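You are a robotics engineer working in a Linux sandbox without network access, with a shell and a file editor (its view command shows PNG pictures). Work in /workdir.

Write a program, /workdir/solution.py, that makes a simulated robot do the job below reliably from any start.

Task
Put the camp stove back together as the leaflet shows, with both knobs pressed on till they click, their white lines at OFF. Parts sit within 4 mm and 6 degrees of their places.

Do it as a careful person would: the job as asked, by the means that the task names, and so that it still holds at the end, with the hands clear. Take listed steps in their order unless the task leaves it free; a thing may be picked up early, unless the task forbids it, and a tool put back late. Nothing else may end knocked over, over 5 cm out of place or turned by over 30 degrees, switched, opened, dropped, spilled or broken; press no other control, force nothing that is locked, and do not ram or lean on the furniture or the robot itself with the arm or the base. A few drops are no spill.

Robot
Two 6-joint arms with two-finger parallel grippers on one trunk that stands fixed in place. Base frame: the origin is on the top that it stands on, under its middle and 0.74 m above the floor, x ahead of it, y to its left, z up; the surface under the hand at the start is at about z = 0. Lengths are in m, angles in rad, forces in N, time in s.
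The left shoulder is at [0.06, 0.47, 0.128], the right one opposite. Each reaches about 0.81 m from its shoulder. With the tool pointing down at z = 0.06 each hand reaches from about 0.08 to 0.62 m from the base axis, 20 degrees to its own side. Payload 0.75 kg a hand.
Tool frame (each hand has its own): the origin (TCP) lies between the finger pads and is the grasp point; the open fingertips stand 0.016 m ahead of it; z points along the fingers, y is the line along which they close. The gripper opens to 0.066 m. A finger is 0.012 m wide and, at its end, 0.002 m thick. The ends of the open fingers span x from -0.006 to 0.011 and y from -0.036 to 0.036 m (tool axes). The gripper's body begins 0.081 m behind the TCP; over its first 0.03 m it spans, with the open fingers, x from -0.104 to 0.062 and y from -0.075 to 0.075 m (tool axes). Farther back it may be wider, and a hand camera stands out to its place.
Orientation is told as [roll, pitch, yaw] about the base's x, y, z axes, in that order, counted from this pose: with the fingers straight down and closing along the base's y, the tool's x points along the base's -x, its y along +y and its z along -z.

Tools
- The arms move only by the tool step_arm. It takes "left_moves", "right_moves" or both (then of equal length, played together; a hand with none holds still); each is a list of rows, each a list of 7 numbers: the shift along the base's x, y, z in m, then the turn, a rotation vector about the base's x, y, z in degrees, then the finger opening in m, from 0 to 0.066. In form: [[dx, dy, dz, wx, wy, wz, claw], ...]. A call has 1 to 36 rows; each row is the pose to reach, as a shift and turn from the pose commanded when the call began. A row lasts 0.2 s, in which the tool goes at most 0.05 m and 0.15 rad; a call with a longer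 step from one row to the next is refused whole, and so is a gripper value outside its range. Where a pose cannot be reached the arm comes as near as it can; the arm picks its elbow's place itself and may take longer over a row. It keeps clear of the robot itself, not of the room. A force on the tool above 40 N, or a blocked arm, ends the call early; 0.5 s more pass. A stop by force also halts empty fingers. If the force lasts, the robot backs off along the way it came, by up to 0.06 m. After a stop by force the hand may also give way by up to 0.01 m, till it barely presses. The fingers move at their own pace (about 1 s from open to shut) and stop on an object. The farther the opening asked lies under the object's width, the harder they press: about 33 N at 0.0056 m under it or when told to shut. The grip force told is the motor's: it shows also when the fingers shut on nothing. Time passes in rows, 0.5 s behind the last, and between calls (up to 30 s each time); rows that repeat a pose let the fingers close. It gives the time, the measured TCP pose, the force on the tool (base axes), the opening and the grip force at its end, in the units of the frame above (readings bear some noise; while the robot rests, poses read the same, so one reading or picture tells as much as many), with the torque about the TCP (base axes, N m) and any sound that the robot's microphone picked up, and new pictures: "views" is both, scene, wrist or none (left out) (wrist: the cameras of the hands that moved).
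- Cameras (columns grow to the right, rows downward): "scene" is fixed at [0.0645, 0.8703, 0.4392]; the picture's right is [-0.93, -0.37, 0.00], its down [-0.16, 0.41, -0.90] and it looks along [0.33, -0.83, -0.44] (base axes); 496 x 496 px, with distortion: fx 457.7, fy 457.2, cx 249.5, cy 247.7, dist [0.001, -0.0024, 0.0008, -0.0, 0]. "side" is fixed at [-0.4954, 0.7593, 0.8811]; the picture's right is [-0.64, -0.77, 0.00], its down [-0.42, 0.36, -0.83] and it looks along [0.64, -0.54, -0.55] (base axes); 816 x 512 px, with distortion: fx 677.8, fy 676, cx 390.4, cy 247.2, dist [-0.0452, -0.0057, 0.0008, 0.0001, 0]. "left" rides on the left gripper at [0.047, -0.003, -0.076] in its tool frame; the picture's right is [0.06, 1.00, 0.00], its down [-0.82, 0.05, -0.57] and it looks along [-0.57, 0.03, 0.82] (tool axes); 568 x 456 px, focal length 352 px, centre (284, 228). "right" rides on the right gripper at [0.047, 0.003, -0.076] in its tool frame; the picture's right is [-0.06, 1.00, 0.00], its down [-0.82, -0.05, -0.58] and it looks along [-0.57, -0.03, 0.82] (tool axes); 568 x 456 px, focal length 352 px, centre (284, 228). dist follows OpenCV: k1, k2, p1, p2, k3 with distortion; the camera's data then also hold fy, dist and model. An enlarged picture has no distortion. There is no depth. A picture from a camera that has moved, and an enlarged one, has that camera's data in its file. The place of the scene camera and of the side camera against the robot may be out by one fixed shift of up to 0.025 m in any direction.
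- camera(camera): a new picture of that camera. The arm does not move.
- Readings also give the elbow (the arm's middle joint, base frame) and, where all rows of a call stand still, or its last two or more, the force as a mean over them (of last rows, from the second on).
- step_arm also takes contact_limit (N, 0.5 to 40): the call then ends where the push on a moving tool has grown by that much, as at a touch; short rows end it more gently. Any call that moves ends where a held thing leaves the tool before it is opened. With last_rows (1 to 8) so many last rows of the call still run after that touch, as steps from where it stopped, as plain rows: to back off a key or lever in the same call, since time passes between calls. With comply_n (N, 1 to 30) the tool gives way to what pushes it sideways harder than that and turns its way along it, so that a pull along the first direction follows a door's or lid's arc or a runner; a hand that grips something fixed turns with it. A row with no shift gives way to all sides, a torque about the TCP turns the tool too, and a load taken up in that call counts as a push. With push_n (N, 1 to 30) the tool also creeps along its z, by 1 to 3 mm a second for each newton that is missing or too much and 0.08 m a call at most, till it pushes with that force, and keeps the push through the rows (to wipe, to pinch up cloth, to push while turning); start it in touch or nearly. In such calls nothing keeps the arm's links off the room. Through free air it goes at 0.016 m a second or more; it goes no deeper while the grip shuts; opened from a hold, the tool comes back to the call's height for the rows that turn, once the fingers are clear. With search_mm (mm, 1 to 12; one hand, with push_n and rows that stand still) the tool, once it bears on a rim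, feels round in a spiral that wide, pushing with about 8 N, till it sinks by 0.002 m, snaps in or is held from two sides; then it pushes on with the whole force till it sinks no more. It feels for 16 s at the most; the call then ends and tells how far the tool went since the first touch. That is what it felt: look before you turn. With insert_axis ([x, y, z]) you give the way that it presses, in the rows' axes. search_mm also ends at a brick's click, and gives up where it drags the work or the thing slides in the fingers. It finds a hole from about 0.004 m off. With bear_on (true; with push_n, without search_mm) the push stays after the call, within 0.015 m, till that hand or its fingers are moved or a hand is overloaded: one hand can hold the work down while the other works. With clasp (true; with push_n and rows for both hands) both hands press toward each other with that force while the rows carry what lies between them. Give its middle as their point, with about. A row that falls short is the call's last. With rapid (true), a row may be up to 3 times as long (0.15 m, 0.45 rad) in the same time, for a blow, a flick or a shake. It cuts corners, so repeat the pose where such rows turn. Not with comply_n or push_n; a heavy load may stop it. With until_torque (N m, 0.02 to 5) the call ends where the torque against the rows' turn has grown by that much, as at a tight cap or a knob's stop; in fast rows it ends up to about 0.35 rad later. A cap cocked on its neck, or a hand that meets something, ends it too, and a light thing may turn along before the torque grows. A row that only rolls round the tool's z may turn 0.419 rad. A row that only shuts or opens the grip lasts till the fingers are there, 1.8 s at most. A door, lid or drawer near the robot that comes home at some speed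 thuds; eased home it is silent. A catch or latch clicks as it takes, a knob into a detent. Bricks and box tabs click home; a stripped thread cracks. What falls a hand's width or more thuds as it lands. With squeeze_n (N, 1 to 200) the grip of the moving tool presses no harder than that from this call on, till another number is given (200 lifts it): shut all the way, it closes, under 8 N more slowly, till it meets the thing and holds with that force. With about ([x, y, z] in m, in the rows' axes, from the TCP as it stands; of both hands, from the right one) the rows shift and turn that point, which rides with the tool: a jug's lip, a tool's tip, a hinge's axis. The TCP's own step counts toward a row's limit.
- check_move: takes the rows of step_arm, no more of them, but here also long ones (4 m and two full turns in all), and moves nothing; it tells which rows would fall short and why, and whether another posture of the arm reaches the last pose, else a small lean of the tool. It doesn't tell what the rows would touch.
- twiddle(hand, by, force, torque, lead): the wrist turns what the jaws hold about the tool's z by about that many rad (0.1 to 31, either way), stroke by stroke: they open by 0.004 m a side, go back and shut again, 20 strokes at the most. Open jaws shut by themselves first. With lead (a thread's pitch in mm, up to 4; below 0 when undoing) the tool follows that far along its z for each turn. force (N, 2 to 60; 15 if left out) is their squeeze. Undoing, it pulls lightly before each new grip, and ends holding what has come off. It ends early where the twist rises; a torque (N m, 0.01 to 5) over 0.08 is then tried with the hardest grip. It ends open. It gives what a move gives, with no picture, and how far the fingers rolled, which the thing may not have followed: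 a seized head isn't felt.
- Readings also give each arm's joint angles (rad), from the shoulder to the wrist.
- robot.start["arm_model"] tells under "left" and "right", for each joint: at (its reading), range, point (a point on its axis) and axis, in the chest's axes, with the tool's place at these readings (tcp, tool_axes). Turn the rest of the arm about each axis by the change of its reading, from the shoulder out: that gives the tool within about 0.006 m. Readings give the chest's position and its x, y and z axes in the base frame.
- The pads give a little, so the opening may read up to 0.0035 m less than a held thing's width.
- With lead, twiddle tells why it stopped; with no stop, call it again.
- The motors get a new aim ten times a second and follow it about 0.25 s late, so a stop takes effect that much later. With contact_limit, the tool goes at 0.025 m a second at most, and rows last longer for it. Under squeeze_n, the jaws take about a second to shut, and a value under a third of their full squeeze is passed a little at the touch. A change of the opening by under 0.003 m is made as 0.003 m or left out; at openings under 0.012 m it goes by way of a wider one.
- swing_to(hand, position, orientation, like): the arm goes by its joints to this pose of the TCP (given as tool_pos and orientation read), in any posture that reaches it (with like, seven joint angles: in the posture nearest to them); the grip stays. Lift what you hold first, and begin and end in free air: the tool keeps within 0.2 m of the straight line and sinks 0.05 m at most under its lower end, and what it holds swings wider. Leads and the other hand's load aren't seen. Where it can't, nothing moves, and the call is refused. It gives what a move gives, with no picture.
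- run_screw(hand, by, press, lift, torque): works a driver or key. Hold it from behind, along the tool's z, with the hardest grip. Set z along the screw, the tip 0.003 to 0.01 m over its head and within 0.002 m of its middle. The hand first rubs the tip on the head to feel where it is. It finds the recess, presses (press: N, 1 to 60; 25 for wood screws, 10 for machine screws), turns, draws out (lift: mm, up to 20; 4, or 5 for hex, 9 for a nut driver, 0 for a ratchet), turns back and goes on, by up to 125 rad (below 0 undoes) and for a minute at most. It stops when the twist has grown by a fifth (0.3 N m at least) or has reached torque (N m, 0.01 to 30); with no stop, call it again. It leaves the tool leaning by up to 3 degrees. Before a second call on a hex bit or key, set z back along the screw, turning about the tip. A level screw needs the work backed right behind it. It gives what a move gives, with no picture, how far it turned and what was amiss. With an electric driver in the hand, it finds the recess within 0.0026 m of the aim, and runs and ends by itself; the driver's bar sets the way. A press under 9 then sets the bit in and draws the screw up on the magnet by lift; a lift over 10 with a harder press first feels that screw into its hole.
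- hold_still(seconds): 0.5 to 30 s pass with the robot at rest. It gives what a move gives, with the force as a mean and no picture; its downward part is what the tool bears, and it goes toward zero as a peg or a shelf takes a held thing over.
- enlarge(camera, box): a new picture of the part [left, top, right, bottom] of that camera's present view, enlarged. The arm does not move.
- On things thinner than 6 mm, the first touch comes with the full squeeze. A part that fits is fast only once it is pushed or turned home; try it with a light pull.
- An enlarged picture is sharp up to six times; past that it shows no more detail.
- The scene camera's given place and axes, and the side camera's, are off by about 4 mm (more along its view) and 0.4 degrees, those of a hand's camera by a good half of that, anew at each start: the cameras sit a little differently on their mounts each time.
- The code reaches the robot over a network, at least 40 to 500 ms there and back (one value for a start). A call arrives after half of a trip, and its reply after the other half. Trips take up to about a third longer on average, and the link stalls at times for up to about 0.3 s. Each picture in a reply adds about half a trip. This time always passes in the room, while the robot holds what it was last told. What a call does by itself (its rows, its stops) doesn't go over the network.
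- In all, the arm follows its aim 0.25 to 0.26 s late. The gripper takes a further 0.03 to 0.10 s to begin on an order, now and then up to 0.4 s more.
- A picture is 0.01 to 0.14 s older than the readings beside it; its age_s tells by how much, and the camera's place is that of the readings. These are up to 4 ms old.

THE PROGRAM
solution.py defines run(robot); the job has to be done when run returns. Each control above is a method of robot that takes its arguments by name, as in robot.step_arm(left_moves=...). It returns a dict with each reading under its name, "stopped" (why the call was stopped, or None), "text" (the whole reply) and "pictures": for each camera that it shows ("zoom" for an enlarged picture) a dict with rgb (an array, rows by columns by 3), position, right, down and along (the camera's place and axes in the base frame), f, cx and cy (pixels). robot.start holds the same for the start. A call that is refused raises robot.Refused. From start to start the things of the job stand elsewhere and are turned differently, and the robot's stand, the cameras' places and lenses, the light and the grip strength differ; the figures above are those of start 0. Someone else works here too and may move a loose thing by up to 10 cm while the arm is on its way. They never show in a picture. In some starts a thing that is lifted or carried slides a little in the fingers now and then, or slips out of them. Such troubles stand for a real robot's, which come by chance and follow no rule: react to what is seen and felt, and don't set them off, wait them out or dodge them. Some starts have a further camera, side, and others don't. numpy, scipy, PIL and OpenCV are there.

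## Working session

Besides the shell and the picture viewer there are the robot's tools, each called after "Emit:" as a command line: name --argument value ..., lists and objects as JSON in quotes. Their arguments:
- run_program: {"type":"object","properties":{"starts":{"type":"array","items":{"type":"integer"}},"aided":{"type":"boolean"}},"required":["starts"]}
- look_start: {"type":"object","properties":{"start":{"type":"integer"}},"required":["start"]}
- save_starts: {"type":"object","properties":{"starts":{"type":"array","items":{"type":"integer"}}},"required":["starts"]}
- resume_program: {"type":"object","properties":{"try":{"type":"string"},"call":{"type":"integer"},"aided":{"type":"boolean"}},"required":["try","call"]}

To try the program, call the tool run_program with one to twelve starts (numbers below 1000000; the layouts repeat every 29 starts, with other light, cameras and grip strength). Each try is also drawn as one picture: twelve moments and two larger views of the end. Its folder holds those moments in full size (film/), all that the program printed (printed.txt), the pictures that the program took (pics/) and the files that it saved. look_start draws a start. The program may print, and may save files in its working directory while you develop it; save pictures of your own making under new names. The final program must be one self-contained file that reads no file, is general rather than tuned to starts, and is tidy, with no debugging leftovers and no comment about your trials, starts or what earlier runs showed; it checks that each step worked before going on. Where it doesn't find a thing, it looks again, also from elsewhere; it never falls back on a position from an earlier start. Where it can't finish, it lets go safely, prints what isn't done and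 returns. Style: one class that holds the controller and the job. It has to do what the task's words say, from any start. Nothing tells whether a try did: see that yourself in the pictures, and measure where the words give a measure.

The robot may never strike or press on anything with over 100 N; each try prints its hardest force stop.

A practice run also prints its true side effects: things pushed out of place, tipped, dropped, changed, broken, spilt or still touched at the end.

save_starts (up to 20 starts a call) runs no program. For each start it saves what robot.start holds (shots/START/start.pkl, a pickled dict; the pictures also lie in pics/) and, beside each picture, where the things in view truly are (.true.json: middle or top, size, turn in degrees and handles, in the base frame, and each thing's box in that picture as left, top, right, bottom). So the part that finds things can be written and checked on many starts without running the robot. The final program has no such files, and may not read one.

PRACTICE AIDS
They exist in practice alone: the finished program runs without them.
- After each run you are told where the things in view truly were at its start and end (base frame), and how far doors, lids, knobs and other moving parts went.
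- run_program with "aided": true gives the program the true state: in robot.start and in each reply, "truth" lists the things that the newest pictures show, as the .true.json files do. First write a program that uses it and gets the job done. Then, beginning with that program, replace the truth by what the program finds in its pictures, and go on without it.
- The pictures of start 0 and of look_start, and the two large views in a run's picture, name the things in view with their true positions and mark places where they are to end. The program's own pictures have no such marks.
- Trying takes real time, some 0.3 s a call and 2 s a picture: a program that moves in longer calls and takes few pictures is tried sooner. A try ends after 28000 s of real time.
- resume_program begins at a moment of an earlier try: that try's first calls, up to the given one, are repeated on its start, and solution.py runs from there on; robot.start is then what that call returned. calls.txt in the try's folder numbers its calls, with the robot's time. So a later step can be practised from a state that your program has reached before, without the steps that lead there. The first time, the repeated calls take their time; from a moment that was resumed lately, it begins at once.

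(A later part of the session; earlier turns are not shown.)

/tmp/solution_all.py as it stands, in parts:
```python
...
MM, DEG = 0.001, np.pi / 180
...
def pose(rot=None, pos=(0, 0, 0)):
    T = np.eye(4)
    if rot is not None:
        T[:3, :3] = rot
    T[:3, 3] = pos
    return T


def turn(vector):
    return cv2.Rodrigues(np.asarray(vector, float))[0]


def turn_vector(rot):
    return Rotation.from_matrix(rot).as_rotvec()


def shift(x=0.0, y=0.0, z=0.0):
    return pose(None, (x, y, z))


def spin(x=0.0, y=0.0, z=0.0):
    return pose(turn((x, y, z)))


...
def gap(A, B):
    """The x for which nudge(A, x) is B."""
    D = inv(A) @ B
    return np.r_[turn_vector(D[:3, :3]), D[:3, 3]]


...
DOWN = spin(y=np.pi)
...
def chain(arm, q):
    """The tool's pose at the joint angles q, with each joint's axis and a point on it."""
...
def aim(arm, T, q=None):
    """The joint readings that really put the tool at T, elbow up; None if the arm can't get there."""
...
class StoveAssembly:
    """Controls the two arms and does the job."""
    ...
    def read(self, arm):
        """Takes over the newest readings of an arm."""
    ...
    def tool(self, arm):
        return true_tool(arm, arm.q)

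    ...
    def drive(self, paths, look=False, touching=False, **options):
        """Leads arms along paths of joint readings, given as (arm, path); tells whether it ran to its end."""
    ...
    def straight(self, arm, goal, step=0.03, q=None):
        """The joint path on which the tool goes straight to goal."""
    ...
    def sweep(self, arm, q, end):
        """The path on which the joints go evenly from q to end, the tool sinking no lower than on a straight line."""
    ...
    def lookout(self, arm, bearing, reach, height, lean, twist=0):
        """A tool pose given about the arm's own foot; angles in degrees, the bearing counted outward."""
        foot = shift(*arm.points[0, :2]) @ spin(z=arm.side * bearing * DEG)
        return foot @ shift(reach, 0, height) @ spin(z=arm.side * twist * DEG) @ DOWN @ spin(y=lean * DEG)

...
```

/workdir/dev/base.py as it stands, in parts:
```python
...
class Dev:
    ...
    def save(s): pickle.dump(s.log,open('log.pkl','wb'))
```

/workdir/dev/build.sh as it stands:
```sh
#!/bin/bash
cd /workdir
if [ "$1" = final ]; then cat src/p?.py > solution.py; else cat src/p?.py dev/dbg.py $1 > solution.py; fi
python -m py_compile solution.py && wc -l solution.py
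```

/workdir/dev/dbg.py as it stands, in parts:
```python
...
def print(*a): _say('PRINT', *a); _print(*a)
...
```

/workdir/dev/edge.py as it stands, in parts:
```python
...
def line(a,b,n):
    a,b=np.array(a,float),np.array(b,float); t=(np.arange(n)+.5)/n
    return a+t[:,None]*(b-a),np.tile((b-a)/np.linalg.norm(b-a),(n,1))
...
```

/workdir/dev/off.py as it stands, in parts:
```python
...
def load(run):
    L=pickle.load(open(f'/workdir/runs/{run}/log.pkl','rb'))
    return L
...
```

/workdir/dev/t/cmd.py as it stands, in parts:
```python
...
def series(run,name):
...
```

```bash
cd /workdir && cat > dev/t/e1.py <<'E'
sys_argv=__import__('sys').argv
__name__='x'
exec(open('/workdir/dev/t/cmd.py').read())
arm,out=series('010_start0','right')
q0=out[4].q; c0=out[4].qc; T0=out[4].T; C0=out[4].C
import PIL.Image as I, PIL.ImageDraw as D
W,H=1400,900; im=I.new('RGB',(W,H),'white'); d=D.Draw(im)
N=197
for j in range(6):
    y0=75+150*j; d.line([0,y0,W,y0],fill='#ccc')
    for g in (-20,20,-40,40): d.line([0,y0-g*1.5,W,y0-g*1.5],fill='#eee')
    d.line([(7*k,y0-1500*(o.qc[j]-c0[j])) for k,o in enumerate(out[:N])],fill='blue')
    d.line([(7*k,y0-1500*(o.q[j]-q0[j])) for k,o in enumerate(out[:N])],fill='red')
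    d.text((2,y0-70),'joint %d'%j,fill='black')
im.save('/tmp/a.png')
for a,b in zip(out,out[1:]):
    if b.i<=6 or b.i>=N: print('%3d n%2d'%(b.i,len(b.path)),'dcmd',' '.join('%6.1f'%v for v in (b.qc-a.qc)*1000),'| dq',' '.join('%6.1f'%v for v in (b.q-a.q)*1000),'| q-cmd',' '.join('%5.1f'%v for v in (b.q-b.qc)*1000),(b.T-a.T)[:3,3]*1000)
E
python dev/t/e1.py
```

```text
  2 n 1 dcmd    0.0    0.0    0.0    0.0    0.0    0.0 | dq   -0.3    0.2   -0.9   -0.0    1.8   -3.3 | q-cmd  -7.3  19.1  -0.5  14.3   8.2  -7.4 [-0.  -0.2  0.2]
  3 n 1 dcmd    0.0    0.0    0.0    0.0    0.0    0.0 | dq   -0.0   -0.6    0.5    0.0    0.0   -0.0 | q-cmd  -7.3  18.5   0.0  14.3   8.2  -7.4 [-0.1 -0.1  0.1]
  4 n 1 dcmd    0.0    0.0    0.0    0.0    0.0    0.0 | dq   -0.3   -0.6    0.5   -0.0    0.0   -0.3 | q-cmd  -7.6  18.0   0.5  14.3   8.3  -7.7 [ 0.  -0.2  0.1]
  5 n 1 dcmd    0.0    0.0    0.0    0.0    0.0    0.0 | dq   -0.2   -0.9    0.3   -0.0    0.5   -0.1 | q-cmd  -7.7  17.1   0.9  14.3   8.8  -7.9 [-0.1 -0.2  0.3]
  6 n 1 dcmd   -0.5   -0.9    1.4    1.2   -1.7   -0.5 | dq    0.0   -0.0   -0.3   -0.0    0.3    0.0 | q-cmd  -7.2  18.1  -0.9  13.0  10.9  -7.3 [-0.  -0.   0.1]
197 n 1 dcmd    0.6   -1.1    1.6    0.0   -0.6    0.6 | dq    0.2   -0.3    0.4    0.0   -0.1    0.1 | q-cmd -14.3  10.3  -5.4  18.1   9.6 -12.4 [-0.1  0.   0. ]
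198 n 1 dcmd    0.0    4.4   60.0   -0.0  -64.4    0.6 | dq   -0.1   -1.1   69.6    0.1  -67.5   -0.7 | q-cmd -14.4   4.8   4.2  18.2   6.5 -13.7 [ -1.3  -1.3 -20.3]
199 n 1 dcmd    0.0    0.0    0.0    0.0    0.0    0.0 | dq    0.6   -0.3    2.5    0.0   -2.2    0.6 | q-cmd -13.8   4.5   6.7  18.2   4.3 -13.1 [-0.3  0.1 -0.6]
200 n 1 dcmd    0.0    0.0    0.0    0.0    0.0    0.0 | dq   -0.2   -0.3    0.4   -0.0   -0.1   -0.2 | q-cmd -13.9   4.2   7.1  18.2   4.2 -13.3 [ 0.  -0.1  0. ]
201 n 1 dcmd    0.0    0.0    0.0    0.0    0.0    0.0 | dq    0.2   -0.2    0.7    0.0   -0.5    0.1 | q-cmd -13.8   4.0   7.8  18.2   3.7 -13.1 [-0.1 -0.  -0.1]
202 n 1 dcmd    0.0   -4.4  -60.0    0.0   64.4   -0.6 | dq   -0.4    0.5  -51.5    0.5   58.0    0.1 | q-cmd -14.2   8.9  16.2  18.7  -2.7 -12.4 [-0.  -0.1 15.2]
203 n 1 dcmd    0.0    0.0    0.0    0.0    0.0    0.0 | dq    0.2   -2.0   -1.6   -0.2    1.6    0.2 | q-cmd -13.9   6.9  14.7  18.6  -1.1 -12.2 [-0.1 -0.   1.4]
204 n 1 dcmd    0.0    0.0    0.0    0.0    0.0    0.0 | dq    0.0    0.5   -1.7   -0.0    1.3    0.0 | q-cmd -13.9   7.4  12.9  18.6   0.2 -12.2 [0.1 0.1 0.3]
205 n 1 dcmd    0.0    0.0    0.0    0.0    0.0    0.0 | dq    0.2    0.2   -1.3    0.0    1.1    0.2 | q-cmd -13.8   7.6  11.6  18.6   1.3 -12.0 [-0.   0.1  0.3]
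206 n 4 dcmd   -0.0    4.4   60.0   -0.0  -64.4    0.6 | dq    0.0   -0.0   54.5   -0.4  -59.4   -0.5 | q-cmd -13.8   3.1   6.1  18.2   6.3 -13.1 [ -0.1  -0.2 -16.3]
207 n 1 dcmd    0.0    0.0    0.0    0.0    0.0    0.0 | dq    0.2   -0.2    0.7    0.0   -0.5    0.1 | q-cmd -13.6   2.9   6.7  18.3   5.8 -13.0 [-0.1 -0.  -0.1]
208 n 1 dcmd    0.0    0.0    0.0    0.0    0.0    0.0 | dq    0.2   -0.3    0.4    0.0   -0.1    0.2 | q-cmd -13.5   2.6   7.1  18.3   5.7 -12.8 [-0.1  0.   0. ]
209 n 4 dcmd    0.0   -4.4  -60.0    0.0   64.4   -0.6 | dq    0.5   -1.3  -57.5    0.3   62.7    1.0 | q-cmd -13.0   5.8   9.7  18.5   4.0 -11.2 [-0.1  0.3 17.8]
210 n 1 dcmd    0.0    0.0    0.0    0.0    0.0    0.0 | dq    0.2    0.2   -1.0    0.0    0.8    0.2 | q-cmd -12.8   6.0   8.6  18.5   4.8 -11.0 [-0.   0.1  0.2]
211 n 1 dcmd    0.0    0.0    0.0    0.0    0.0    0.0 | dq    0.2    0.2   -1.3    0.0    1.1    0.2 | q-cmd -12.7   6.2   7.3  18.5   5.9 -10.9 [-0.   0.1  0.3]
212 n 1 dcmd  -29.9   55.5  -86.9   -0.3   31.1  -30.2 | dq  -20.5   33.7  -86.9   -0.0   30.3  -21.2 | q-cmd  -3.3 -15.6   7.3  18.8   5.1  -1.9 [16.3  2.5 10.2]
213 n 1 dcmd    0.0    0.0    0.0    0.0    0.0    0.0 | dq   -0.9    1.2   -2.5   -0.0    1.4   -0.9 | q-cmd  -4.2 -14.4   4.8  18.8   6.5  -2.8 [ 0.5 -0.1  0.2]
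214 n 1 dcmd    0.0    0.0    0.0    0.0    0.0    0.0 | dq   -0.1    0.3   -0.8   -0.0    0.5   -0.1 | q-cmd  -4.4 -14.1   4.0  18.8   7.0  -2.9 [ 0.1 -0.   0.1]
215 n 1 dcmd    0.0    0.0    0.0    0.0    0.0    0.0 | dq   -0.7    0.3   -0.5   -0.0    0.2   -0.7 | q-cmd  -5.1 -13.8   3.5  18.8   7.2  -3.6 [ 0.3 -0.2 -0. ]
216 n 1 dcmd   29.9  -55.6   86.9    0.3  -31.1   30.2 | dq   23.2   -8.4   61.7   -1.1  -20.3   23.9 | q-cmd -11.8  33.4 -21.8  17.4  17.9  -9.9 [-13.8   1.4 -14.4]
217 n 1 dcmd    0.0    0.0    0.0    0.0    0.0    0.0 | dq    0.3   -2.2    2.8    0.0   -0.6    0.3 | q-cmd -11.5  31.2 -19.0  17.4  17.4  -9.6 [-0.5 -0.3  0.2]
218 n 1 dcmd    0.0    0.0    0.0    0.0    0.0    0.0 | dq    1.1   -0.8    1.9    0.0   -1.1    1.0 | q-cmd -10.5  30.4 -17.1  17.5  16.2  -8.6 [-0.5  0.2 -0.2]
219 n 1 dcmd    0.0    0.0    0.0    0.0    0.0    0.0 | dq    0.2   -0.3    0.1    0.0    0.2    0.2 | q-cmd -10.3  30.1 -17.0  17.5  16.4  -8.4 [-0.1  0.   0.1]
220 n 4 dcmd  -29.9   55.6  -86.9   -0.3   31.1  -30.2 | dq  -26.1   14.6  -70.1    1.0   22.6  -27.8 | q-cmd  -6.6 -10.9  -0.1  18.8   7.9  -6.1 [15.9 -1.3 14. ]
221 n 1 dcmd    0.0    0.0    0.0    0.0    0.0    0.0 | dq   -0.1    0.3   -0.8   -0.0    0.5   -0.1 | q-cmd  -6.7 -10.6  -0.9  18.8   8.4  -6.2 [ 0.1 -0.   0.1]
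222 n 1 dcmd    0.0    0.0    0.0    0.0    0.0    0.0 | dq    0.3    0.9   -1.8   -1.0    0.9    2.3 | q-cmd  -6.4  -9.7  -2.7  17.8   9.3  -4.0 [0.2 0.1 0.1]
223 n 4 dcmd   29.9  -55.6   86.9    0.3  -31.1   30.2 | dq   26.3  -19.9   82.5   -0.0  -29.7   26.0 | q-cmd -10.0  26.0  -7.1  17.5  10.7  -8.2 [-17.1   0.5 -15.2]
224 n 1 dcmd    0.0    0.0    0.0    0.0    0.0    0.0 | dq    0.2   -1.0    1.3   -0.1   -1.2    0.2 | q-cmd  -9.9  24.9  -5.8  17.4   9.5  -8.0 [-0.1 -0.   0.1]
225 n 1 dcmd    0.0    0.0    0.0    0.0    0.0    0.0 | dq    0.2   -0.3    0.1    0.0    0.2    0.2 | q-cmd  -9.7  24.6  -5.7  17.4   9.7  -7.9 [-0.1  0.   0.1]
226 n 1 dcmd    0.6   -1.0    1.6   -1.4   -1.9 -139.0 | dq    0.0   -1.0    2.8   -1.2   -2.9 -132.9 | q-cmd -10.3  24.7  -4.5  17.6   8.7  -1.7 [ 0.1 -0.2 -0.4]
227 n 1 dcmd    0.0    0.0    0.0    0.0    0.0    0.0 | dq    0.2   -1.0    1.3   -0.0   -1.2   -1.8 | q-cmd -10.1  23.6  -3.2  17.6   7.5  -3.6 [-0.1  0.   0.1]
228 n 1 dcmd    0.0    0.0    0.0    0.0    0.0    0.0 | dq    0.2   -0.3    0.4    0.0   -0.2    0.1 | q-cmd  -9.9  23.4  -2.8  17.6   7.3  -3.4 [-0.1  0.   0. ]
229 n 1 dcmd    0.0    0.0    0.0    0.0    0.0    0.0 | dq   -0.0   -0.6    0.5   -0.0    0.0   -0.0 | q-cmd  -9.9  22.8  -2.3  17.6   7.3  -3.4 [-0.1 -0.1  0.1]
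230 n 1 dcmd   -0.6    1.0   -1.6    1.4    1.9  139.0 | dq   -0.3   -0.8   -0.1    0.8   -0.0  129.6 | q-cmd  -9.7  21.0  -0.8  17.0   5.4 -12.8 [ 0.  -0.   0.4]
231 n 1 dcmd    0.0    0.0    0.0    0.0    0.0    0.0 | dq   -0.0   -0.0    0.0    0.0   -0.0    1.0 | q-cmd  -9.7  21.0  -0.8  17.0   5.4 -11.9 [0. 0. 0.]
232 n 1 dcmd    0.0    0.0    0.0    0.0    0.0    0.0 | dq    0.0   -1.3    1.7   -0.1   -1.4    0.0 | q-cmd  -9.7  19.7   0.9  16.9   4.0 -11.8 [-0.1 -0.1  0.1]
233 n 1 dcmd    0.0    0.0    0.0    0.0    0.0    0.0 | dq    0.6    0.5   -1.1    0.0    0.6    0.6 | q-cmd  -9.0  20.2  -0.3  17.0   4.6 -11.2 [-0.1  0.3  0.1]
234 n 4 dcmd    0.6   -1.0    1.6   -1.4   -1.9 -139.0 | dq    0.4   -1.4   -0.3   -0.9    5.7 -131.5 | q-cmd  -9.3  19.8  -2.2  17.5  12.3  -3.7 [-0.8 -0.8  0.8]
235 n 1 dcmd    0.0    0.0    0.0    0.0    0.0    0.0 | dq    0.2   -0.3    0.1    0.0    0.2    0.2 | q-cmd  -9.1  19.5  -2.1  17.5  12.4  -3.6 [-0.1  0.   0.1]
236 n 1 dcmd    0.0    0.0    0.0    0.0    0.0    0.0 | dq    0.4   -0.8    0.6   -0.9   -0.8    0.4 | q-cmd  -8.7  18.7  -1.5  16.6  11.6  -3.2 [ 0.  -0.   0.2]
237 n 4 dcmd   -0.6    1.0   -1.6    1.4    1.9  139.0 | dq    0.2    0.8   -1.9   -0.0    0.4  131.1 | q-cmd  -8.0  18.4  -1.7  15.1  10.1 -11.1 [0.2 0.3 0.2]
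238 n 1 dcmd    0.0    0.0    0.0    0.0    0.0    0.0 | dq   -0.2   -1.3    1.4    0.8   -2.1   -0.2 | q-cmd  -8.2  17.1  -0.4  16.0   8.0 -11.3 [0.  0.1 0.2]
239 n 1 dcmd    0.0    0.0    0.0    0.0    0.0    0.0 | dq   -0.5    0.3   -1.1    0.8   -1.2   -1.5 | q-cmd  -8.6  17.3  -1.5  16.7   6.8 -12.8 [0.4 0.3 0.2]
240 n 1 dcmd  -16.1  -27.7   42.7   37.2  -51.9  -17.9 | dq  -13.7  -18.0   29.4   33.0  -37.9   -5.5 | q-cmd  -6.2  27.0 -14.8  12.5  20.8  -0.3 [ 0.2  0.6 -0.4]
241 n 1 dcmd    0.0    0.0    0.0    0.0    0.0    0.0 | dq   -2.1   -0.0    3.8    3.8   -5.9   -5.5 | q-cmd  -8.3  26.9 -11.0  16.3  14.9  -5.9 [ 0.4  0.1 -1.1]
242 n 1 dcmd    0.0    0.0    0.0    0.0    0.0    0.0 | dq   -0.2   -0.3    0.4   -0.0   -0.1   -0.2 | q-cmd  -8.4  26.7 -10.6  16.3  14.8  -6.0 [-0.  -0.1  0. ]
243 n 1 dcmd    0.0    0.0    0.0    0.0    0.0    0.0 | dq   -0.0   -0.6    0.6    0.0   -0.1    2.0 | q-cmd  -8.4  26.1 -10.0  16.3  14.7  -4.0 [-0.1 -0.1  0.1]
244 n 1 dcmd   16.1   27.7  -42.7  -37.2   51.9   17.9 | dq   12.0   -0.3  -22.5  -32.9   37.0   14.2 | q-cmd -12.5  -1.8  10.3  20.7  -0.2  -7.8 [-1.2 -2.6  6.7]
245 n 1 dcmd    0.0    0.0    0.0    0.0    0.0    0.0 | dq   -0.3   -0.0   -1.3   -0.0    1.3   -0.3 | q-cmd -12.9  -1.9   9.0  20.7   1.1  -8.1 [ 0.1 -0.1  0.4]
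246 n 1 dcmd    0.0    0.0    0.0    0.0    0.0    0.0 | dq    0.3    0.5   -1.1    0.0    0.6    0.3 | q-cmd -12.5  -1.4   7.9  20.7   1.7  -7.8 [-0.   0.2  0.1]
247 n 1 dcmd    0.0    0.0    0.0    0.0    0.0    0.0 | dq   -0.4   -0.3   -0.2    0.9   -0.6   -0.4 | q-cmd -12.9  -1.7   7.7  21.6   1.1  -8.2 [0.1 0.1 0.2]
248 n 4 dcmd  -16.1  -27.7   42.7   37.2  -51.9  -17.9 | dq   -7.6   -0.9   26.8   27.8  -40.9  -10.6 | q-cmd  -4.4  25.1  -8.2  12.2  12.1  -0.8 [ 0.3  3.2 -7.5]
249 n 1 dcmd    0.0    0.0    0.0    0.0    0.0    0.0 | dq   -0.2   -0.3    0.4    0.0   -0.1   -0.2 | q-cmd  -4.5  24.8  -7.8  12.2  12.0  -1.0 [-0.  -0.1  0. ]
250 n 1 dcmd    0.0    0.0    0.0    0.0    0.0    0.0 | dq   -0.2   -0.3    0.1   -0.0    0.2   -0.1 | q-cmd  -4.7  24.5  -7.7  12.2  12.1  -1.1 [ 0.  -0.1  0.1]
251 n 4 dcmd   16.1   27.7  -42.7  -37.2   51.9   17.9 | dq    9.5   -0.5  -25.7  -34.0   39.7   12.6 | q-cmd -11.4  -3.6   9.3  15.5  -0.0  -6.5 [-0.1 -3.5  7.8]
252 n 1 dcmd    0.0    0.0    0.0    0.0    0.0    0.0 | dq   -0.3    0.2   -0.9    1.0    0.7   -1.3 | q-cmd -11.6  -3.5   8.4  16.5   0.6  -7.8 [-0.   0.1  0.2]
253 n 1 dcmd    0.0    0.0    0.0    0.0    0.0    0.0 | dq    0.2    0.2   -1.0    0.0    0.8    0.2 | q-cmd -11.5  -3.2   7.3  16.5   1.4  -7.6 [-0.   0.1  0.2]
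254 n 1 dcmd  -31.3  -52.0   79.0   -0.3  -27.3  -31.1 | dq  -25.2  -18.2   56.3   -1.0  -13.9  -25.4 | q-cmd  -5.4  30.6 -15.4  15.8  14.8  -1.9 [  0.8 -15.4  -8.4]
255 n 1 dcmd    0.0    0.0    0.0    0.0    0.0    0.0 | dq   -0.5   -2.3    3.2   -0.0   -0.9   -0.5 | q-cmd  -5.9  28.3 -12.1  15.8  13.9  -2.4 [-0.3 -0.6  0.1]
256 n 1 dcmd    0.0    0.0    0.0    0.0    0.0    0.0 | dq   -0.2   -0.3    0.1   -0.0    0.2   -0.2 | q-cmd  -6.0  28.0 -12.1  15.8  14.1  -2.6 [ 0.  -0.1  0.1]
257 n 1 dcmd    0.0    0.0    0.0    0.0    0.0    0.0 | dq   -0.0   -0.5    0.5   -0.0    0.1   -0.0 | q-cmd  -6.0  27.5 -11.6  15.8  14.2  -2.6 [-0.1 -0.1  0.1]
258 n 1 dcmd   31.3   52.0  -79.0    0.3   27.3   31.1 | dq   28.0   11.0  -62.7   -0.6   20.5   28.2 | q-cmd  -9.4 -13.5   4.7  14.9   7.5  -5.5 [-1.7 15.8 13.6]
259 n 1 dcmd    0.0    0.0    0.0    0.0    0.0    0.0 | dq    0.5    3.0   -4.2    0.0    1.2    0.5 | q-cmd  -8.9 -10.5   0.5  14.9   8.7  -5.0 [ 0.4  0.7 -0.1]
260 n 1 dcmd    0.0    0.0    0.0    0.0    0.0    0.0 | dq    0.2    0.3   -0.4    0.0    0.1    0.2 | q-cmd  -8.8 -10.3   0.1  14.9   8.8  -4.8 [-0.   0.1 -0. ]
261 n 1 dcmd    0.0    0.0    0.0    0.0    0.0    0.0 | dq    0.2    0.3   -0.7    0.0    0.5    0.2 | q-cmd  -8.6 -10.0  -0.7  14.9   9.3  -4.7 [0.  0.1 0.1]
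262 n 4 dcmd  -31.3  -52.0   79.0   -0.3  -27.3  -31.1 | dq  -27.1  -19.2   68.1   -0.4  -17.7  -27.3 | q-cmd  -4.4  22.8 -11.5  14.9  18.8  -0.9 [  0.1 -17.1 -11.5]
263 n 1 dcmd    0.0    0.0    0.0    0.0    0.0    0.0 | dq   -0.2   -0.3    0.1   -0.0    0.2   -0.2 | q-cmd  -4.6  22.5 -11.4  14.9  19.0  -1.1 [ 0.  -0.1  0.1]
264 n 1 dcmd    0.0    0.0    0.0    0.0    0.0    0.0 | dq   -0.2   -0.3    0.1   -0.0    0.2   -0.2 | q-cmd  -4.8  22.3 -11.3  14.9  19.2  -1.2 [-0.  -0.1  0.1]
265 n 4 dcmd   31.3   52.0  -79.0    0.3   27.3   31.1 | dq   29.2   16.2  -63.6    0.4   16.1   30.3 | q-cmd  -6.9 -13.5   4.0  14.9   8.1  -2.0 [-1.3 17.2 11.5]
266 n 1 dcmd    0.0    0.0    0.0    0.0    0.0    0.0 | dq    0.0    0.5   -1.2   -0.0    0.6   -2.0 | q-cmd  -6.9 -13.0   2.9  14.9   8.7  -4.0 [0.1 0.1 0.1]
267 n 1 dcmd    0.0    0.0    0.0    0.0    0.0    0.0 | dq    0.3    0.5   -0.8    0.0    0.3    0.3 | q-cmd  -6.6 -12.4   2.1  14.9   9.0  -3.7 [-0.   0.2 -0. ]
```

View /tmp/a.png

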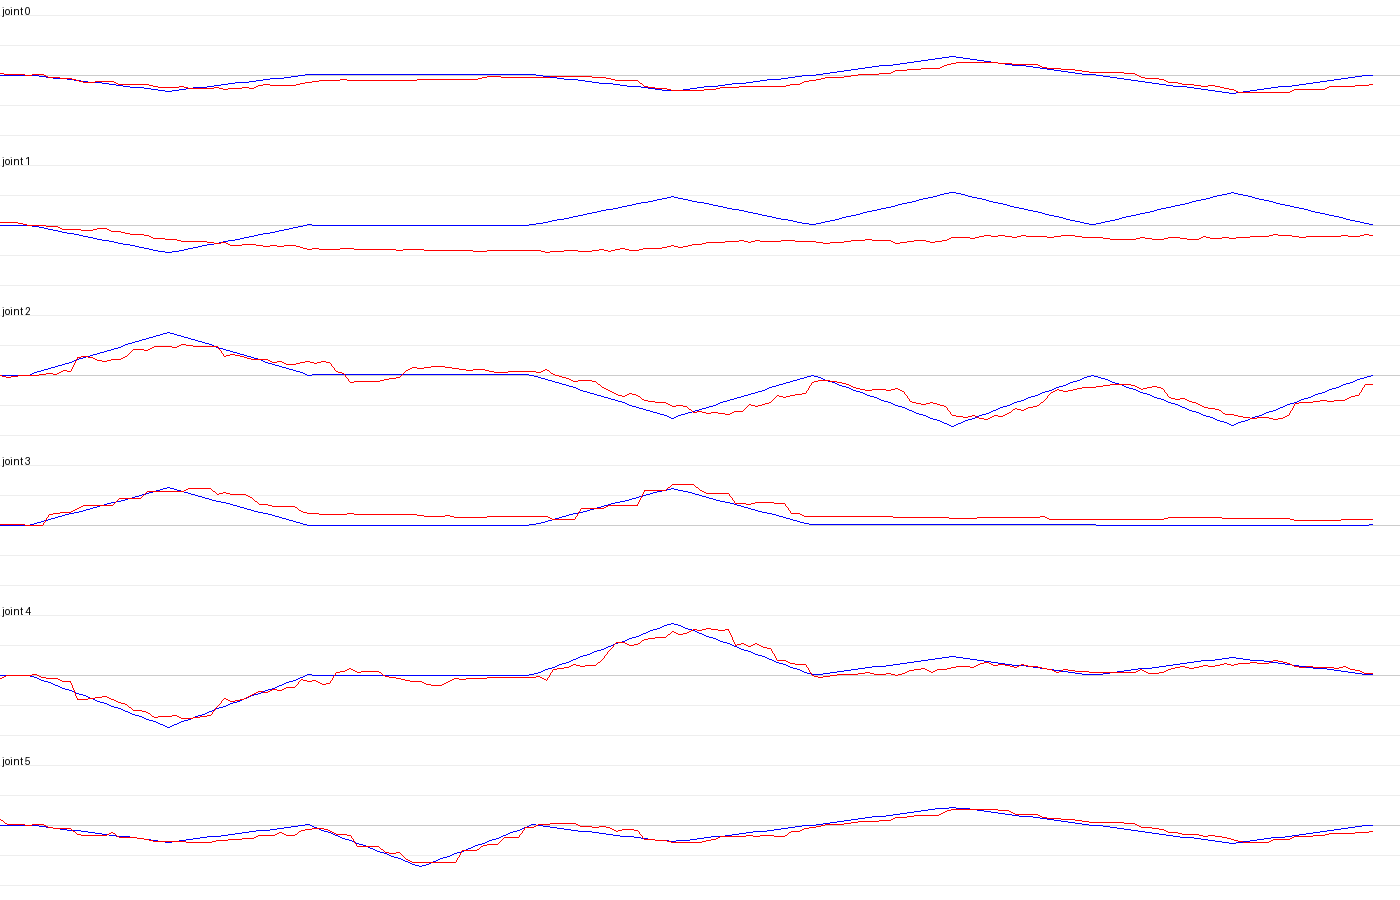

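```bash
cd /workdir && cat > dev/t/e2.py <<'E'
__name__='x'
exec(open('/workdir/dev/t/cmd.py').read())
arm,out=series('010_start0','right')
T0=out[4].T; C0=out[4].C
import PIL.Image as I, PIL.ImageDraw as D
W,H=1400,900; im=I.new('RGB',(W,H),'white'); d=D.Draw(im)
N=197
def v(T,T0): return np.r_[(T-T0)[:3,3]*8000,turn_vector(T[:3,:3]@T0[:3,:3].T)*1500]
for j in range(6):
    y0=75+150*j; d.line([0,y0,W,y0],fill='#ccc')
    for g in ((-8,8,16,-16,24,-24) if j<3 else (-15,15,30,-30)): d.line([0,y0-g,W,y0-g],fill='#eee')
    d.line([(7*k,y0-v(o.C,C0)[j]) for k,o in enumerate(out[:N])],fill='blue')
    d.line([(7*k,y0-v(o.T,T0)[j]) for k,o in enumerate(out[:N])],fill='red')
    d.text((2,y0-70),'x y z rx ry rz'.split()[j]+(' 1mm' if j<3 else ' 10mrad'),fill='black')
im.save('/tmp/a.png')
L=load('010_start0')
for i in range(44,64): print(i,L[i][2]['right_joint angles'],L[i][2]['right_tool_pos'],L[i][2]['right_orientation'],L[i][2]['right_contact_force'],L[i][2]['time_s'])
E
python dev/t/e2.py
```

```text
44 [0.778, 0.365, 0.0, 1.244, 0.016, 1.559, 0.079] [0.3832, -0.1468, 0.1758] [0.012, 0.028, 0.698] [-0.4, -1.2, -2.1] 36.0
45 [0.78, 0.365, 0.0, 1.244, 0.012, 1.559, 0.08] [0.3831, -0.1465, 0.176] [0.011, 0.026, 0.698] [-2.5, -2.7, -3.3] 36.9
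46 [0.78, 0.365, 0.0, 1.244, 0.012, 1.559, 0.08] [0.3831, -0.1464, 0.1762] [0.011, 0.026, 0.698] [-3.0, -3.0, -2.7] 37.7
47 [0.78, 0.365, 0.0, 1.243, 0.012, 1.559, 0.08] [0.3832, -0.1462, 0.1761] [0.01, 0.024, 0.698] [0.5, -0.5, -1.7] 38.5
48 [0.78, 0.365, 0.0, 1.243, 0.012, 1.559, 0.08] [0.3832, -0.1461, 0.1763] [0.01, 0.024, 0.7] [0.7, 1.2, -1.7] 39.2
49 [0.78, 0.365, 0.0, 1.237, 0.012, 1.564, 0.077] [0.383, -0.1461, 0.1781] [0.01, 0.025, 0.703] [-4.0, -4.7, -4.4] 40.0
50 [0.782, 0.365, 0.0, 1.237, 0.012, 1.566, 0.077] [0.383, -0.146, 0.1783] [0.01, 0.025, 0.703] [-3.9, -4.9, -4.6] 40.8
51 [0.782, 0.365, 0.0, 1.232, 0.012, 1.567, 0.077] [0.3837, -0.1454, 0.18] [0.011, 0.021, 0.703] [-3.7, -3.9, -3.6] 41.7
52 [0.782, 0.365, 0.0, 1.23, 0.012, 1.566, 0.07] [0.3838, -0.1452, 0.18] [0.011, 0.019, 0.711] [1.0, 1.2, 2.1] 42.5
53 [0.782, 0.365, 0.0, 1.23, 0.012, 1.566, 0.07] [0.3839, -0.1452, 0.18] [0.011, 0.019, 0.711] [1.9, 1.3, 1.3] 43.3
54 [0.782, 0.365, 0.0, 1.232, 0.012, 1.566, 0.07] [0.3839, -0.1452, 0.18] [0.011, 0.019, 0.711] [1.1, 1.9, 1.4] 44.0
55 [0.782, 0.365, 0.0, 1.232, 0.012, 1.566, 0.07] [0.3839, -0.1452, 0.18] [0.011, 0.019, 0.711] [0.9, 1.3, 0.2] 44.9
56 [0.782, 0.365, 0.0, 1.232, 0.012, 1.562, 0.065] [0.3841, -0.145, 0.1797] [0.011, 0.017, 0.715] [4.7, 4.9, 3.4] 45.6
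57 [0.782, 0.365, 0.0, 1.232, 0.012, 1.562, 0.065] [0.3841, -0.1451, 0.1796] [0.011, 0.017, 0.715] [4.6, 4.6, 3.5] 46.4
58 [0.782, 0.365, 0.0, 1.234, 0.012, 1.562, 0.065] [0.384, -0.1451, 0.1795] [0.011, 0.017, 0.715] [5.7, 3.5, 3.2] 47.2
59 [0.782, 0.365, 0.0, 1.239, 0.012, 1.56, 0.061] [0.3836, -0.1456, 0.1777] [0.011, 0.021, 0.719] [6.4, 5.1, 2.9] 48.0
60 [0.782, 0.363, 0.0, 1.241, 0.012, 1.559, 0.059] [0.3835, -0.1457, 0.1775] [0.011, 0.021, 0.721] [3.0, 3.1, 1.5] 48.8
61 [0.782, 0.363, 0.0, 1.241, 0.012, 1.559, 0.058] [0.3835, -0.1457, 0.1775] [0.01, 0.021, 0.722] [3.0, 2.2, 1.7] 49.6
62 [0.782, 0.363, 0.0, 1.241, 0.01, 1.557, 0.058] [0.3837, -0.1455, 0.1775] [0.01, 0.019, 0.722] [5.9, 5.7, 2.7] 50.4
63 [0.782, 0.363, 0.0, 1.241, 0.01, 1.557, 0.058] [0.3836, -0.1455, 0.1774] [0.01, 0.019, 0.722] [2.0, 1.7, 1.2] 51.2
```

View /tmp/a.png

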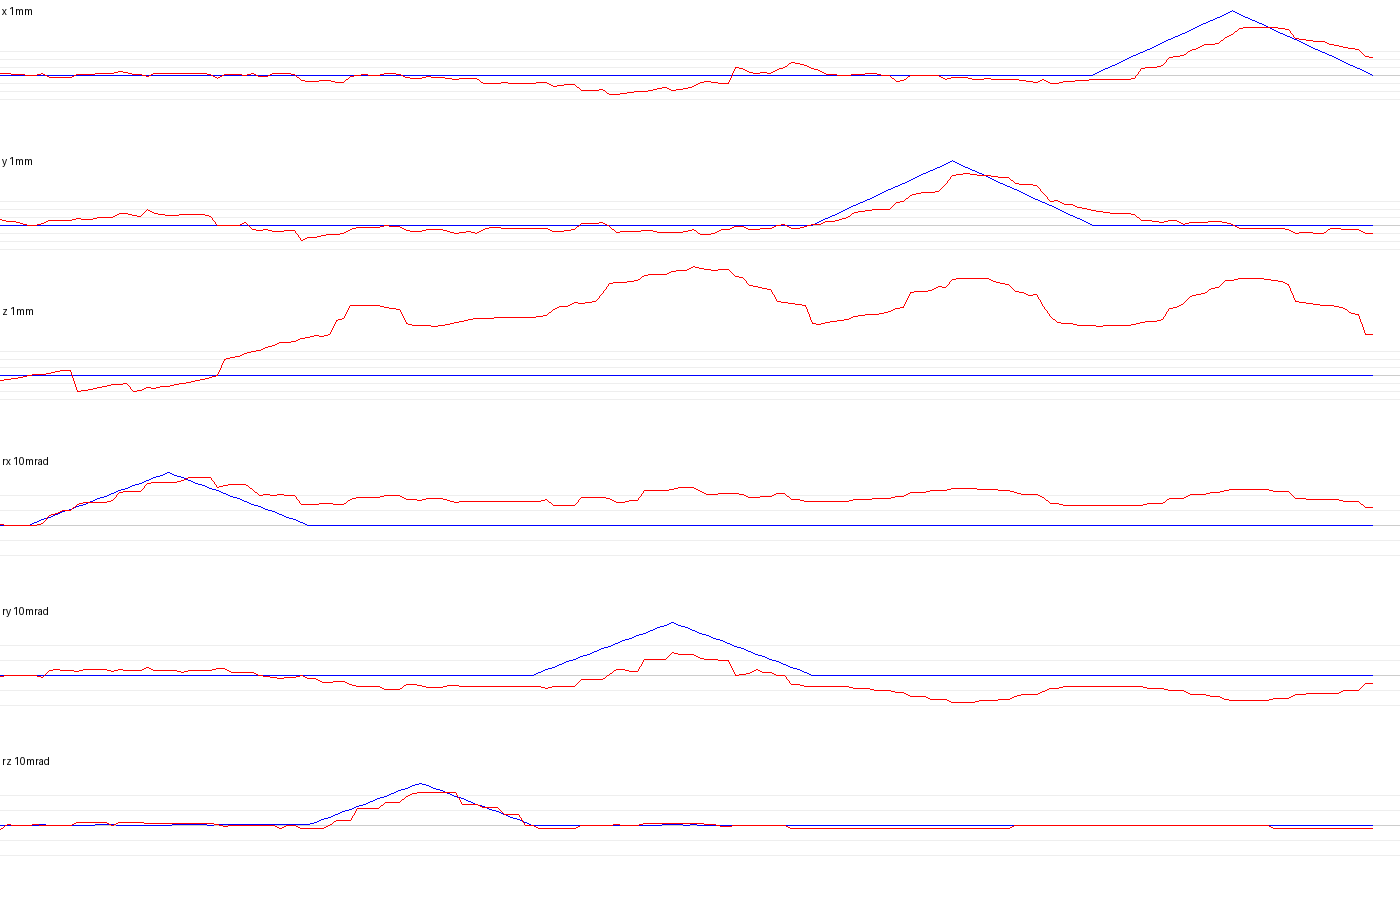

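```bash
cd /workdir && cat > dev/t/exp2.py <<'E'
def _rows(self, arm, path):
    lag, last = np.clip(arm.lag, -arm.play, arm.play), arm.q
    start, rows = chain(arm, arm.q + lag)[0], [np.zeros(6)]
    for q in path:
        lag, last = np.clip(lag + self.k * (q - last), -arm.play, arm.play), q
        T = chain(arm, q + lag)[0]
        before = pose(turn(rows[-1][3:]), rows[-1][:3])
        move = turn_vector(T[:3, :3] @ start[:3, :3].T @ before[:3, :3].T), T[:3, 3] - start[:3, 3] - before[:3, 3]
        count = int(max(norm(move[0]) / 0.147, norm(move[1]) / 0.049)) + 1
        for share in np.arange(1, count + 1) / count:
            rows.append(np.r_[before[:3, 3] + share * move[1], turn_vector(turn(share * move[0]) @ before[:3, :3])])
    return [[*row[:3].tolist(), *(row[3:] / DEG).tolist(), float(arm.opening)] for row in rows[1:]], lag
def _drive(self, paths, look=False, touching=False, **options):
    plans = [self.rows(arm, path) for arm, path in paths]
    count = max(len(rows) for rows, _ in plans) + self.extra
    moves = {f'{arm.name}_moves': rows + rows[-1:] * (count - len(rows)) for (arm, _), (rows, _) in zip(paths, plans)}
    self.reply = self.robot.step_arm(**moves, views='none', **options)
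    for (arm, path), (_, lag) in zip(paths, plans):
        self.read(arm)
        arm.lag = np.clip(path[-1] + lag - arm.q, -arm.play, arm.play)
    return True
StoveAssembly.rows, StoveAssembly.drive = _rows, _drive
def _job(robot):
    S = StoveAssembly(robot); rng = np.random.default_rng(int(robot.start['left_tool_pos'][0] * 1e4 + robot.start['right_tool_pos'][2] * 1e6)); res = []
    S.k, S.extra = 1.0, 0
    S.drive([(arm, S.sweep(arm, arm.q, aim(arm, shift(0.38, arm.side * 0.2, 0.24) @ spin(z=-arm.side * 0.7) @ DOWN))) for arm in S.arms])
    for trial in range(48):
        k, stage, extra = [(0, 0, 0), (0.6, 0, 0), (1.2, 0, 0), (0, 3, 0), (0.6, 3, 0), (0.6, 3, 1), (0.6, 0, 1), (1.2, 3, 0)][trial % 8]
        goals = [shift(rng.uniform(0.3, 0.42), arm.side * rng.uniform(0.1, 0.25), 0.19) @ spin(z=-arm.side * rng.uniform(0.2, 1.2)) @ DOWN for arm in S.arms]
        S.k, S.extra = 1.0, 0
        S.drive([(arm, S.sweep(arm, arm.q, aim(arm, shift(z=0.025) @ g))) for arm, g in zip(S.arms, goals)])
        E = [[(S.tool(arm) - shift(z=0.025) @ g)[:3, 3] for arm, g in zip(S.arms, goals)]]
        S.k, S.extra = k, extra
        S.drive([(arm, S.straight(arm, g, 0.015)) for arm, g in zip(S.arms, goals)])
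        E.append([(S.tool(arm) - g)[:3, 3] for arm, g in zip(S.arms, goals)])
        for it in range(6):
            dz = stage * MM if it < 4 else 5 * MM
            goals = [shift(z=S.tool(arm)[2, 3] - g[2, 3] - dz) @ g for arm, g in zip(S.arms, goals)]
            S.drive([(arm, [aim(arm, pose(S.tool(arm)[:3, :3], g[:3, 3]), arm.q)]) for arm, g in zip(S.arms, goals)])
            E.append([(S.tool(arm) - g)[:3, 3] for arm, g in zip(S.arms, goals)])
        res.append(((k, stage, extra), np.array(E), [g[:2, 3] - arm.points[0, :2] for arm, g in zip(S.arms, goals)], [gap(S.tool(arm), g)[:3] for arm, g in zip(S.arms, goals)]))
    _pk.dump(res, open('res.pkl', 'wb'))
E
dev/build.sh dev/t/exp2.py
```

```text
1229 solution.py
```

Emit:
run_program --starts '[0,1]'

```text
start 0: the program ran to its end; ended at 380 s after 385 calls; force stops 0; side effects: none; picture: runs/011_start0/film.png
truly, at the start (base frame, m): steel drip ring middle [0.281, 0.28, 0.017], turned 89.0 degrees; grey burner base middle [0.216, 0.382, 0.015], turned -101.0 degrees; brass flame ring middle [0.344, 0.409, 0.019], turned -91.0 degrees; black burner disc middle [0.424, 0.407, 0.018], turned -91.0 degrees; black pan support middle [0.476, 0.276, 0.042], turned -91.0 degrees; green wind shield middle [0.589, 0.314, 0.056], turned -1.0 degrees; steel drip ring middle [0.326, -0.354, 0.017], turned -93.0 degrees; grey burner base middle [0.104, -0.302, 0.01], turned -42.0 degrees; brass flame ring middle [0.229, -0.516, 0.013], turned 29.0 degrees; black burner disc middle [0.433, -0.495, 0.018], turned -93.0 degrees; black pan support middle [0.496, -0.368, 0.042], turned -93.0 degrees; green wind shield middle [0.605, -0.414, 0.056], turned -3.0 degrees; red gas knob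 middle [0.542, 0.409, 0.021], turned -177.0 degrees; red gas knob middle [0.532, -0.529, 0.021], turned -106.0 degrees; green camp stove middle [0.374, -0.039, 0.048], turned -90.0 degrees; left stove parts board middle [0.417, 0.317, 0.017], turned -91.0 degrees
truly, at the end (base frame, m): steel drip ring middle [0.281, 0.28, 0.017], turned 89.0 degrees; grey burner base middle [0.216, 0.382, 0.015], turned -101.0 degrees; brass flame ring middle [0.344, 0.409, 0.019], turned -91.0 degrees; black burner disc middle [0.424, 0.407, 0.018], turned -91.0 degrees; black pan support middle [0.476, 0.276, 0.042], turned -91.0 degrees; green wind shield middle [0.589, 0.314, 0.056], turned -1.0 degrees; steel drip ring middle [0.326, -0.354, 0.017], turned -93.0 degrees; grey burner base middle [0.104, -0.302, 0.01], turned -42.0 degrees; brass flame ring middle [0.229, -0.516, 0.013], turned 29.0 degrees; black burner disc middle [0.433, -0.495, 0.018], turned -93.0 degrees; black pan support middle [0.496, -0.368, 0.042], turned -93.0 degrees; green wind shield middle [0.605, -0.414, 0.056], turned -3.0 degrees; red gas knob middle [0.542, 0.409, 0.021], turned -177.0 degrees; red gas knob middle [0.532, -0.529, 0.021], turned -106.0 degrees; green camp stove middle [0.374, -0.039, 0.048], turned -90.0 degrees; left stove parts board middle [0.417, 0.317, 0.017], turned -91.0 degrees

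start 1: the program ran to its end; ended at 511 s after 385 calls; force stops 0; side effects: none; picture: runs/011_start1/film.png
truly, at the start (base frame, m): steel drip ring middle [0.314, 0.29, 0.017], turned -89.0 degrees; grey burner base middle [0.158, 0.328, 0.01], turned -146.0 degrees; brass flame ring middle [0.346, 0.426, 0.019], turned -89.0 degrees; black burner disc middle [0.426, 0.428, 0.018], turned -89.0 degrees; black pan support middle [0.484, 0.299, 0.042], turned -89.0 degrees; green wind shield middle [0.595, 0.341, 0.056], turned 1.0 degrees; steel drip ring middle [0.33, -0.353, 0.017], turned -91.0 degrees; grey burner base middle [0.225, -0.467, 0.014], turned 125.0 degrees; brass flame ring middle [0.363, -0.489, 0.019], turned -91.0 degrees; black burner disc middle [0.443, -0.489, 0.018], turned -91.0 degrees; black pan support middle [0.5, -0.36, 0.042], turned -91.0 degrees; green wind shield middle [0.611, -0.401, 0.056], turned -1.0 degrees; red gas knob middle [0.523, 0.415, 0.021], turned 66.0 degrees; red gas knob middle [0.523, -0.49, 0.021], turned -91.0 degrees; green camp stove middle [0.374, -0.039, 0.048], turned -90.0 degrees; left stove parts board middle [0.423, 0.338, 0.017], turned -89.0 degrees
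truly, at the end (base frame, m): steel drip ring middle [0.314, 0.29, 0.017], turned -89.0 degrees; grey burner base middle [0.158, 0.328, 0.01], turned -146.0 degrees; brass flame ring middle [0.346, 0.426, 0.019], turned -89.0 degrees; black burner disc middle [0.426, 0.428, 0.018], turned -89.0 degrees; black pan support middle [0.484, 0.299, 0.042], turned -89.0 degrees; green wind shield middle [0.595, 0.341, 0.056], turned 1.0 degrees; steel drip ring middle [0.33, -0.353, 0.017], turned -91.0 degrees; grey burner base middle [0.225, -0.467, 0.014], turned 125.0 degrees; brass flame ring middle [0.363, -0.489, 0.019], turned -91.0 degrees; black burner disc middle [0.443, -0.489, 0.018], turned -91.0 degrees; black pan support middle [0.5, -0.36, 0.042], turned -91.0 degrees; green wind shield middle [0.611, -0.401, 0.056], turned -1.0 degrees; red gas knob middle [0.523, 0.415, 0.021], turned 66.0 degrees; red gas knob middle [0.523, -0.49, 0.021], turned -91.0 degrees; green camp stove middle [0.374, -0.039, 0.048], turned -90.0 degrees; stove leaflet middle [0.63, -0.043, 0.133], turned -92.0 degrees
```

```bash
cd /workdir && cat > dev/t/e3.py <<'E'
import pickle,sys,numpy as np,collections
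np.set_printoptions(precision=1,suppress=True,linewidth=200)
G=collections.defaultdict(list)
for run in sys.argv[1:]:
    for key,E,out,rot in pickle.load(open(f'/workdir/runs/{run}/res.pkl','rb')):
        for a in range(E.shape[1]):
            r=out[a]/np.linalg.norm(out[a]); t=np.array([-r[1],r[0]])
            G[key].append(np.c_[E[:,a,:2]@r,E[:,a,:2]@t,E[:,a,2],np.full(len(E),np.linalg.norm(rot[a]))]*1000)
for key,v in G.items():
    v=np.array(v); rms=np.sqrt((v**2).mean(0))
    print(key,len(v),'rot',rms[0,3].round(1)); print('   rad',rms[:,0],'tan',rms[:,1],'z',rms[:,2],'\n   mean rad',v.mean(0)[:,0],'z',v.mean(0)[:,2],'max',np.hypot(v[...,0],v[...,1]).max(0))
E
python dev/t/e3.py 011_start0 011_start1
```

```text
(0, 0, 0) 24 rot 15.6
   rad [1.5 2.3 1.5 0.7 0.5 0.5 1.2 0.5] tan [1.5 1.  0.8 0.7 0.5 0.5 0.5 0.6] z [4.  4.3 4.  1.6 1.1 0.5 3.2 1.8] 
   mean rad [-0.2  0.6 -0.3 -0.4 -0.2 -0.1  0.8  0.1] z [-2.1  0.9 -2.6 -0.4  0.1  0.2  2.8 -0.8] max [3.5 3.9 3.5 2.3 1.5 1.2 2.5 1.3]
(0.6, 0, 0) 24 rot 15.1
   rad [1.  1.6 1.3 0.8 0.5 0.5 1.4 0.7] tan [1.3 1.2 0.8 0.7 0.5 0.6 0.5 0.6] z [3.3 4.5 1.9 1.5 0.9 0.5 1.9 2.3] 
   mean rad [-0.2 -0.7 -0.9 -0.3 -0.1  0.1  1.   0. ] z [-0.6 -0.2 -0.8  0.4  0.3  0.2  1.1 -1.8] max [3.1 4.2 3.2 2.  1.4 1.5 2.8 1.5]
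(1.2, 0, 0) 24 rot 12.2
   rad [1.4 1.8 0.7 0.6 0.6 0.5 1.  1. ] tan [1.1 1.1 0.6 0.6 0.6 0.5 0.5 0.5] z [3.4 3.4 1.6 0.6 0.4 0.6 1.6 2. ] 
   mean rad [ 0.1 -0.8 -0.4 -0.2 -0.   0.1  0.1 -0.3] z [ 0.3  0.2 -0.2 -0.2  0.   0.1 -0.3 -1.2] max [3.5 3.8 1.9 1.8 2.  1.1 2.4 2.1]
(0, 3, 0) 24 rot 16.5
   rad [1.3 2.2 1.1 0.6 0.5 0.3 0.5 0.5] tan [0.9 1.2 0.7 0.5 0.6 0.6 0.5 0.5] z [2.7 4.1 2.5 1.8 1.6 1.3 1.1 1.4] 
   mean rad [ 0.5 -0.1 -0.4 -0.3 -0.1  0.  -0.2 -0.2] z [-0.1  2.1 -0.2  0.5  0.7  0.8  0.6  0.7] max [4.1 4.4 2.7 1.5 1.6 1.7 1.2 1.4]
(0.6, 3, 0) 24 rot 18.8
   rad [1.1 1.5 0.8 0.6 0.5 0.5 0.8 0.8] tan [1.3 1.1 0.7 0.6 0.5 0.5 0.4 0.5] z [3.1 4.7 1.9 1.7 1.6 1.6 2.  1.4] 
   mean rad [-0.1 -0.9 -0.4  0.   0.  -0.2 -0.5 -0.4] z [-1.3 -1.  -0.2 -0.2 -0.7 -1.  -1.3 -0.8] max [3.4 4.  1.8 1.4 1.7 1.3 1.8 1.8]
(0.6, 3, 1) 24 rot 13.4
   rad [1.5 1.4 0.7 0.5 0.7 0.5 0.7 0.6] tan [1.1 1.  0.6 0.7 0.6 0.6 0.6 0.5] z [3.3 4.1 1.8 1.  1.6 1.4 1.9 1.9] 
   mean rad [ 0.4 -0.5 -0.3 -0.1 -0.3 -0.2 -0.4 -0.4] z [-1.5 -1.2  0.  -0.1 -1.  -0.6 -1.1 -1.2] max [2.9 3.4 2.1 1.3 1.4 1.6 1.5 1.2]
(0.6, 0, 1) 24 rot 11.7
   rad [1.6 1.4 0.8 0.5 0.5 0.5 1.2 0.7] tan [1.5 0.9 0.6 0.5 0.4 0.4 0.4 0.5] z [4.4 4.6 1.1 0.8 0.4 1.  1.5 1.8] 
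   mean rad [-0.1 -0.7 -0.3 -0.1  0.   0.1  0.4 -0.2] z [-1.8 -1.  -0.1  0.1  0.1  0.1  0.2 -1.3] max [4.5 3.5 2.2 1.6 1.3 1.3 2.7 1.6]
(1.2, 3, 0) 24 rot 12.7
   rad [1.4 1.1 0.8 0.6 0.8 0.7 1.3 1. ] tan [1.3 0.9 0.5 0.6 0.5 0.5 0.5 0.5] z [3.6 4.5 1.7 1.7 2.4 2.  2.7 1.7] 
   mean rad [ 0.7 -0.2 -0.4 -0.2 -0.3 -0.2 -1.  -0.5] z [-1.9 -2.6 -0.4 -0.7 -1.4 -0.8 -2.3 -0.7] max [3.7 3.5 2.2 1.4 1.6 1.4 2.6 2.1]
```

```bash
cd /workdir && cat > dev/t/exp3.py <<'E'
def _job(robot):
    S = StoveAssembly(robot); res = []
    arm = S.arms[0]
    for az in (-85, -35, 10):
        S.drive([(arm, S.sweep(arm, arm.q, aim(arm, S.lookout(arm, az, 0.28, 0.25, 0))))])
        C = chain(arm, arm.q + arm.lag)[0]
        for yaw in (0, 30, 60, 90, 120, 150, -45, -90, -135):
            for lean in ((0, 15, 30, -15, -30) if az == -35 or yaw in (0, 90) else (0,)):
                for z in (0.012, 0.07):
                    rs = np.arange(0.27, 0.085, -0.01)
                    poses = [S.lookout(arm, az, 0.27, 0.15, lean, yaw)] + [S.lookout(arm, az, r, z, lean, yaw) for r in rs]
                    rows = [[*(T - C)[:3, 3].tolist(), *(turn_vector(T[:3, :3] @ C[:3, :3].T) / DEG).tolist(), 0.066] for T in poses]
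                    r = robot.check_move(left_moves=rows)
                    res.append((az, yaw, lean, z, rs, r))
    _pk.dump(res, open('res.pkl', 'wb'))
E
dev/build.sh dev/t/exp3.py
```

```text
1202 solution.py
```

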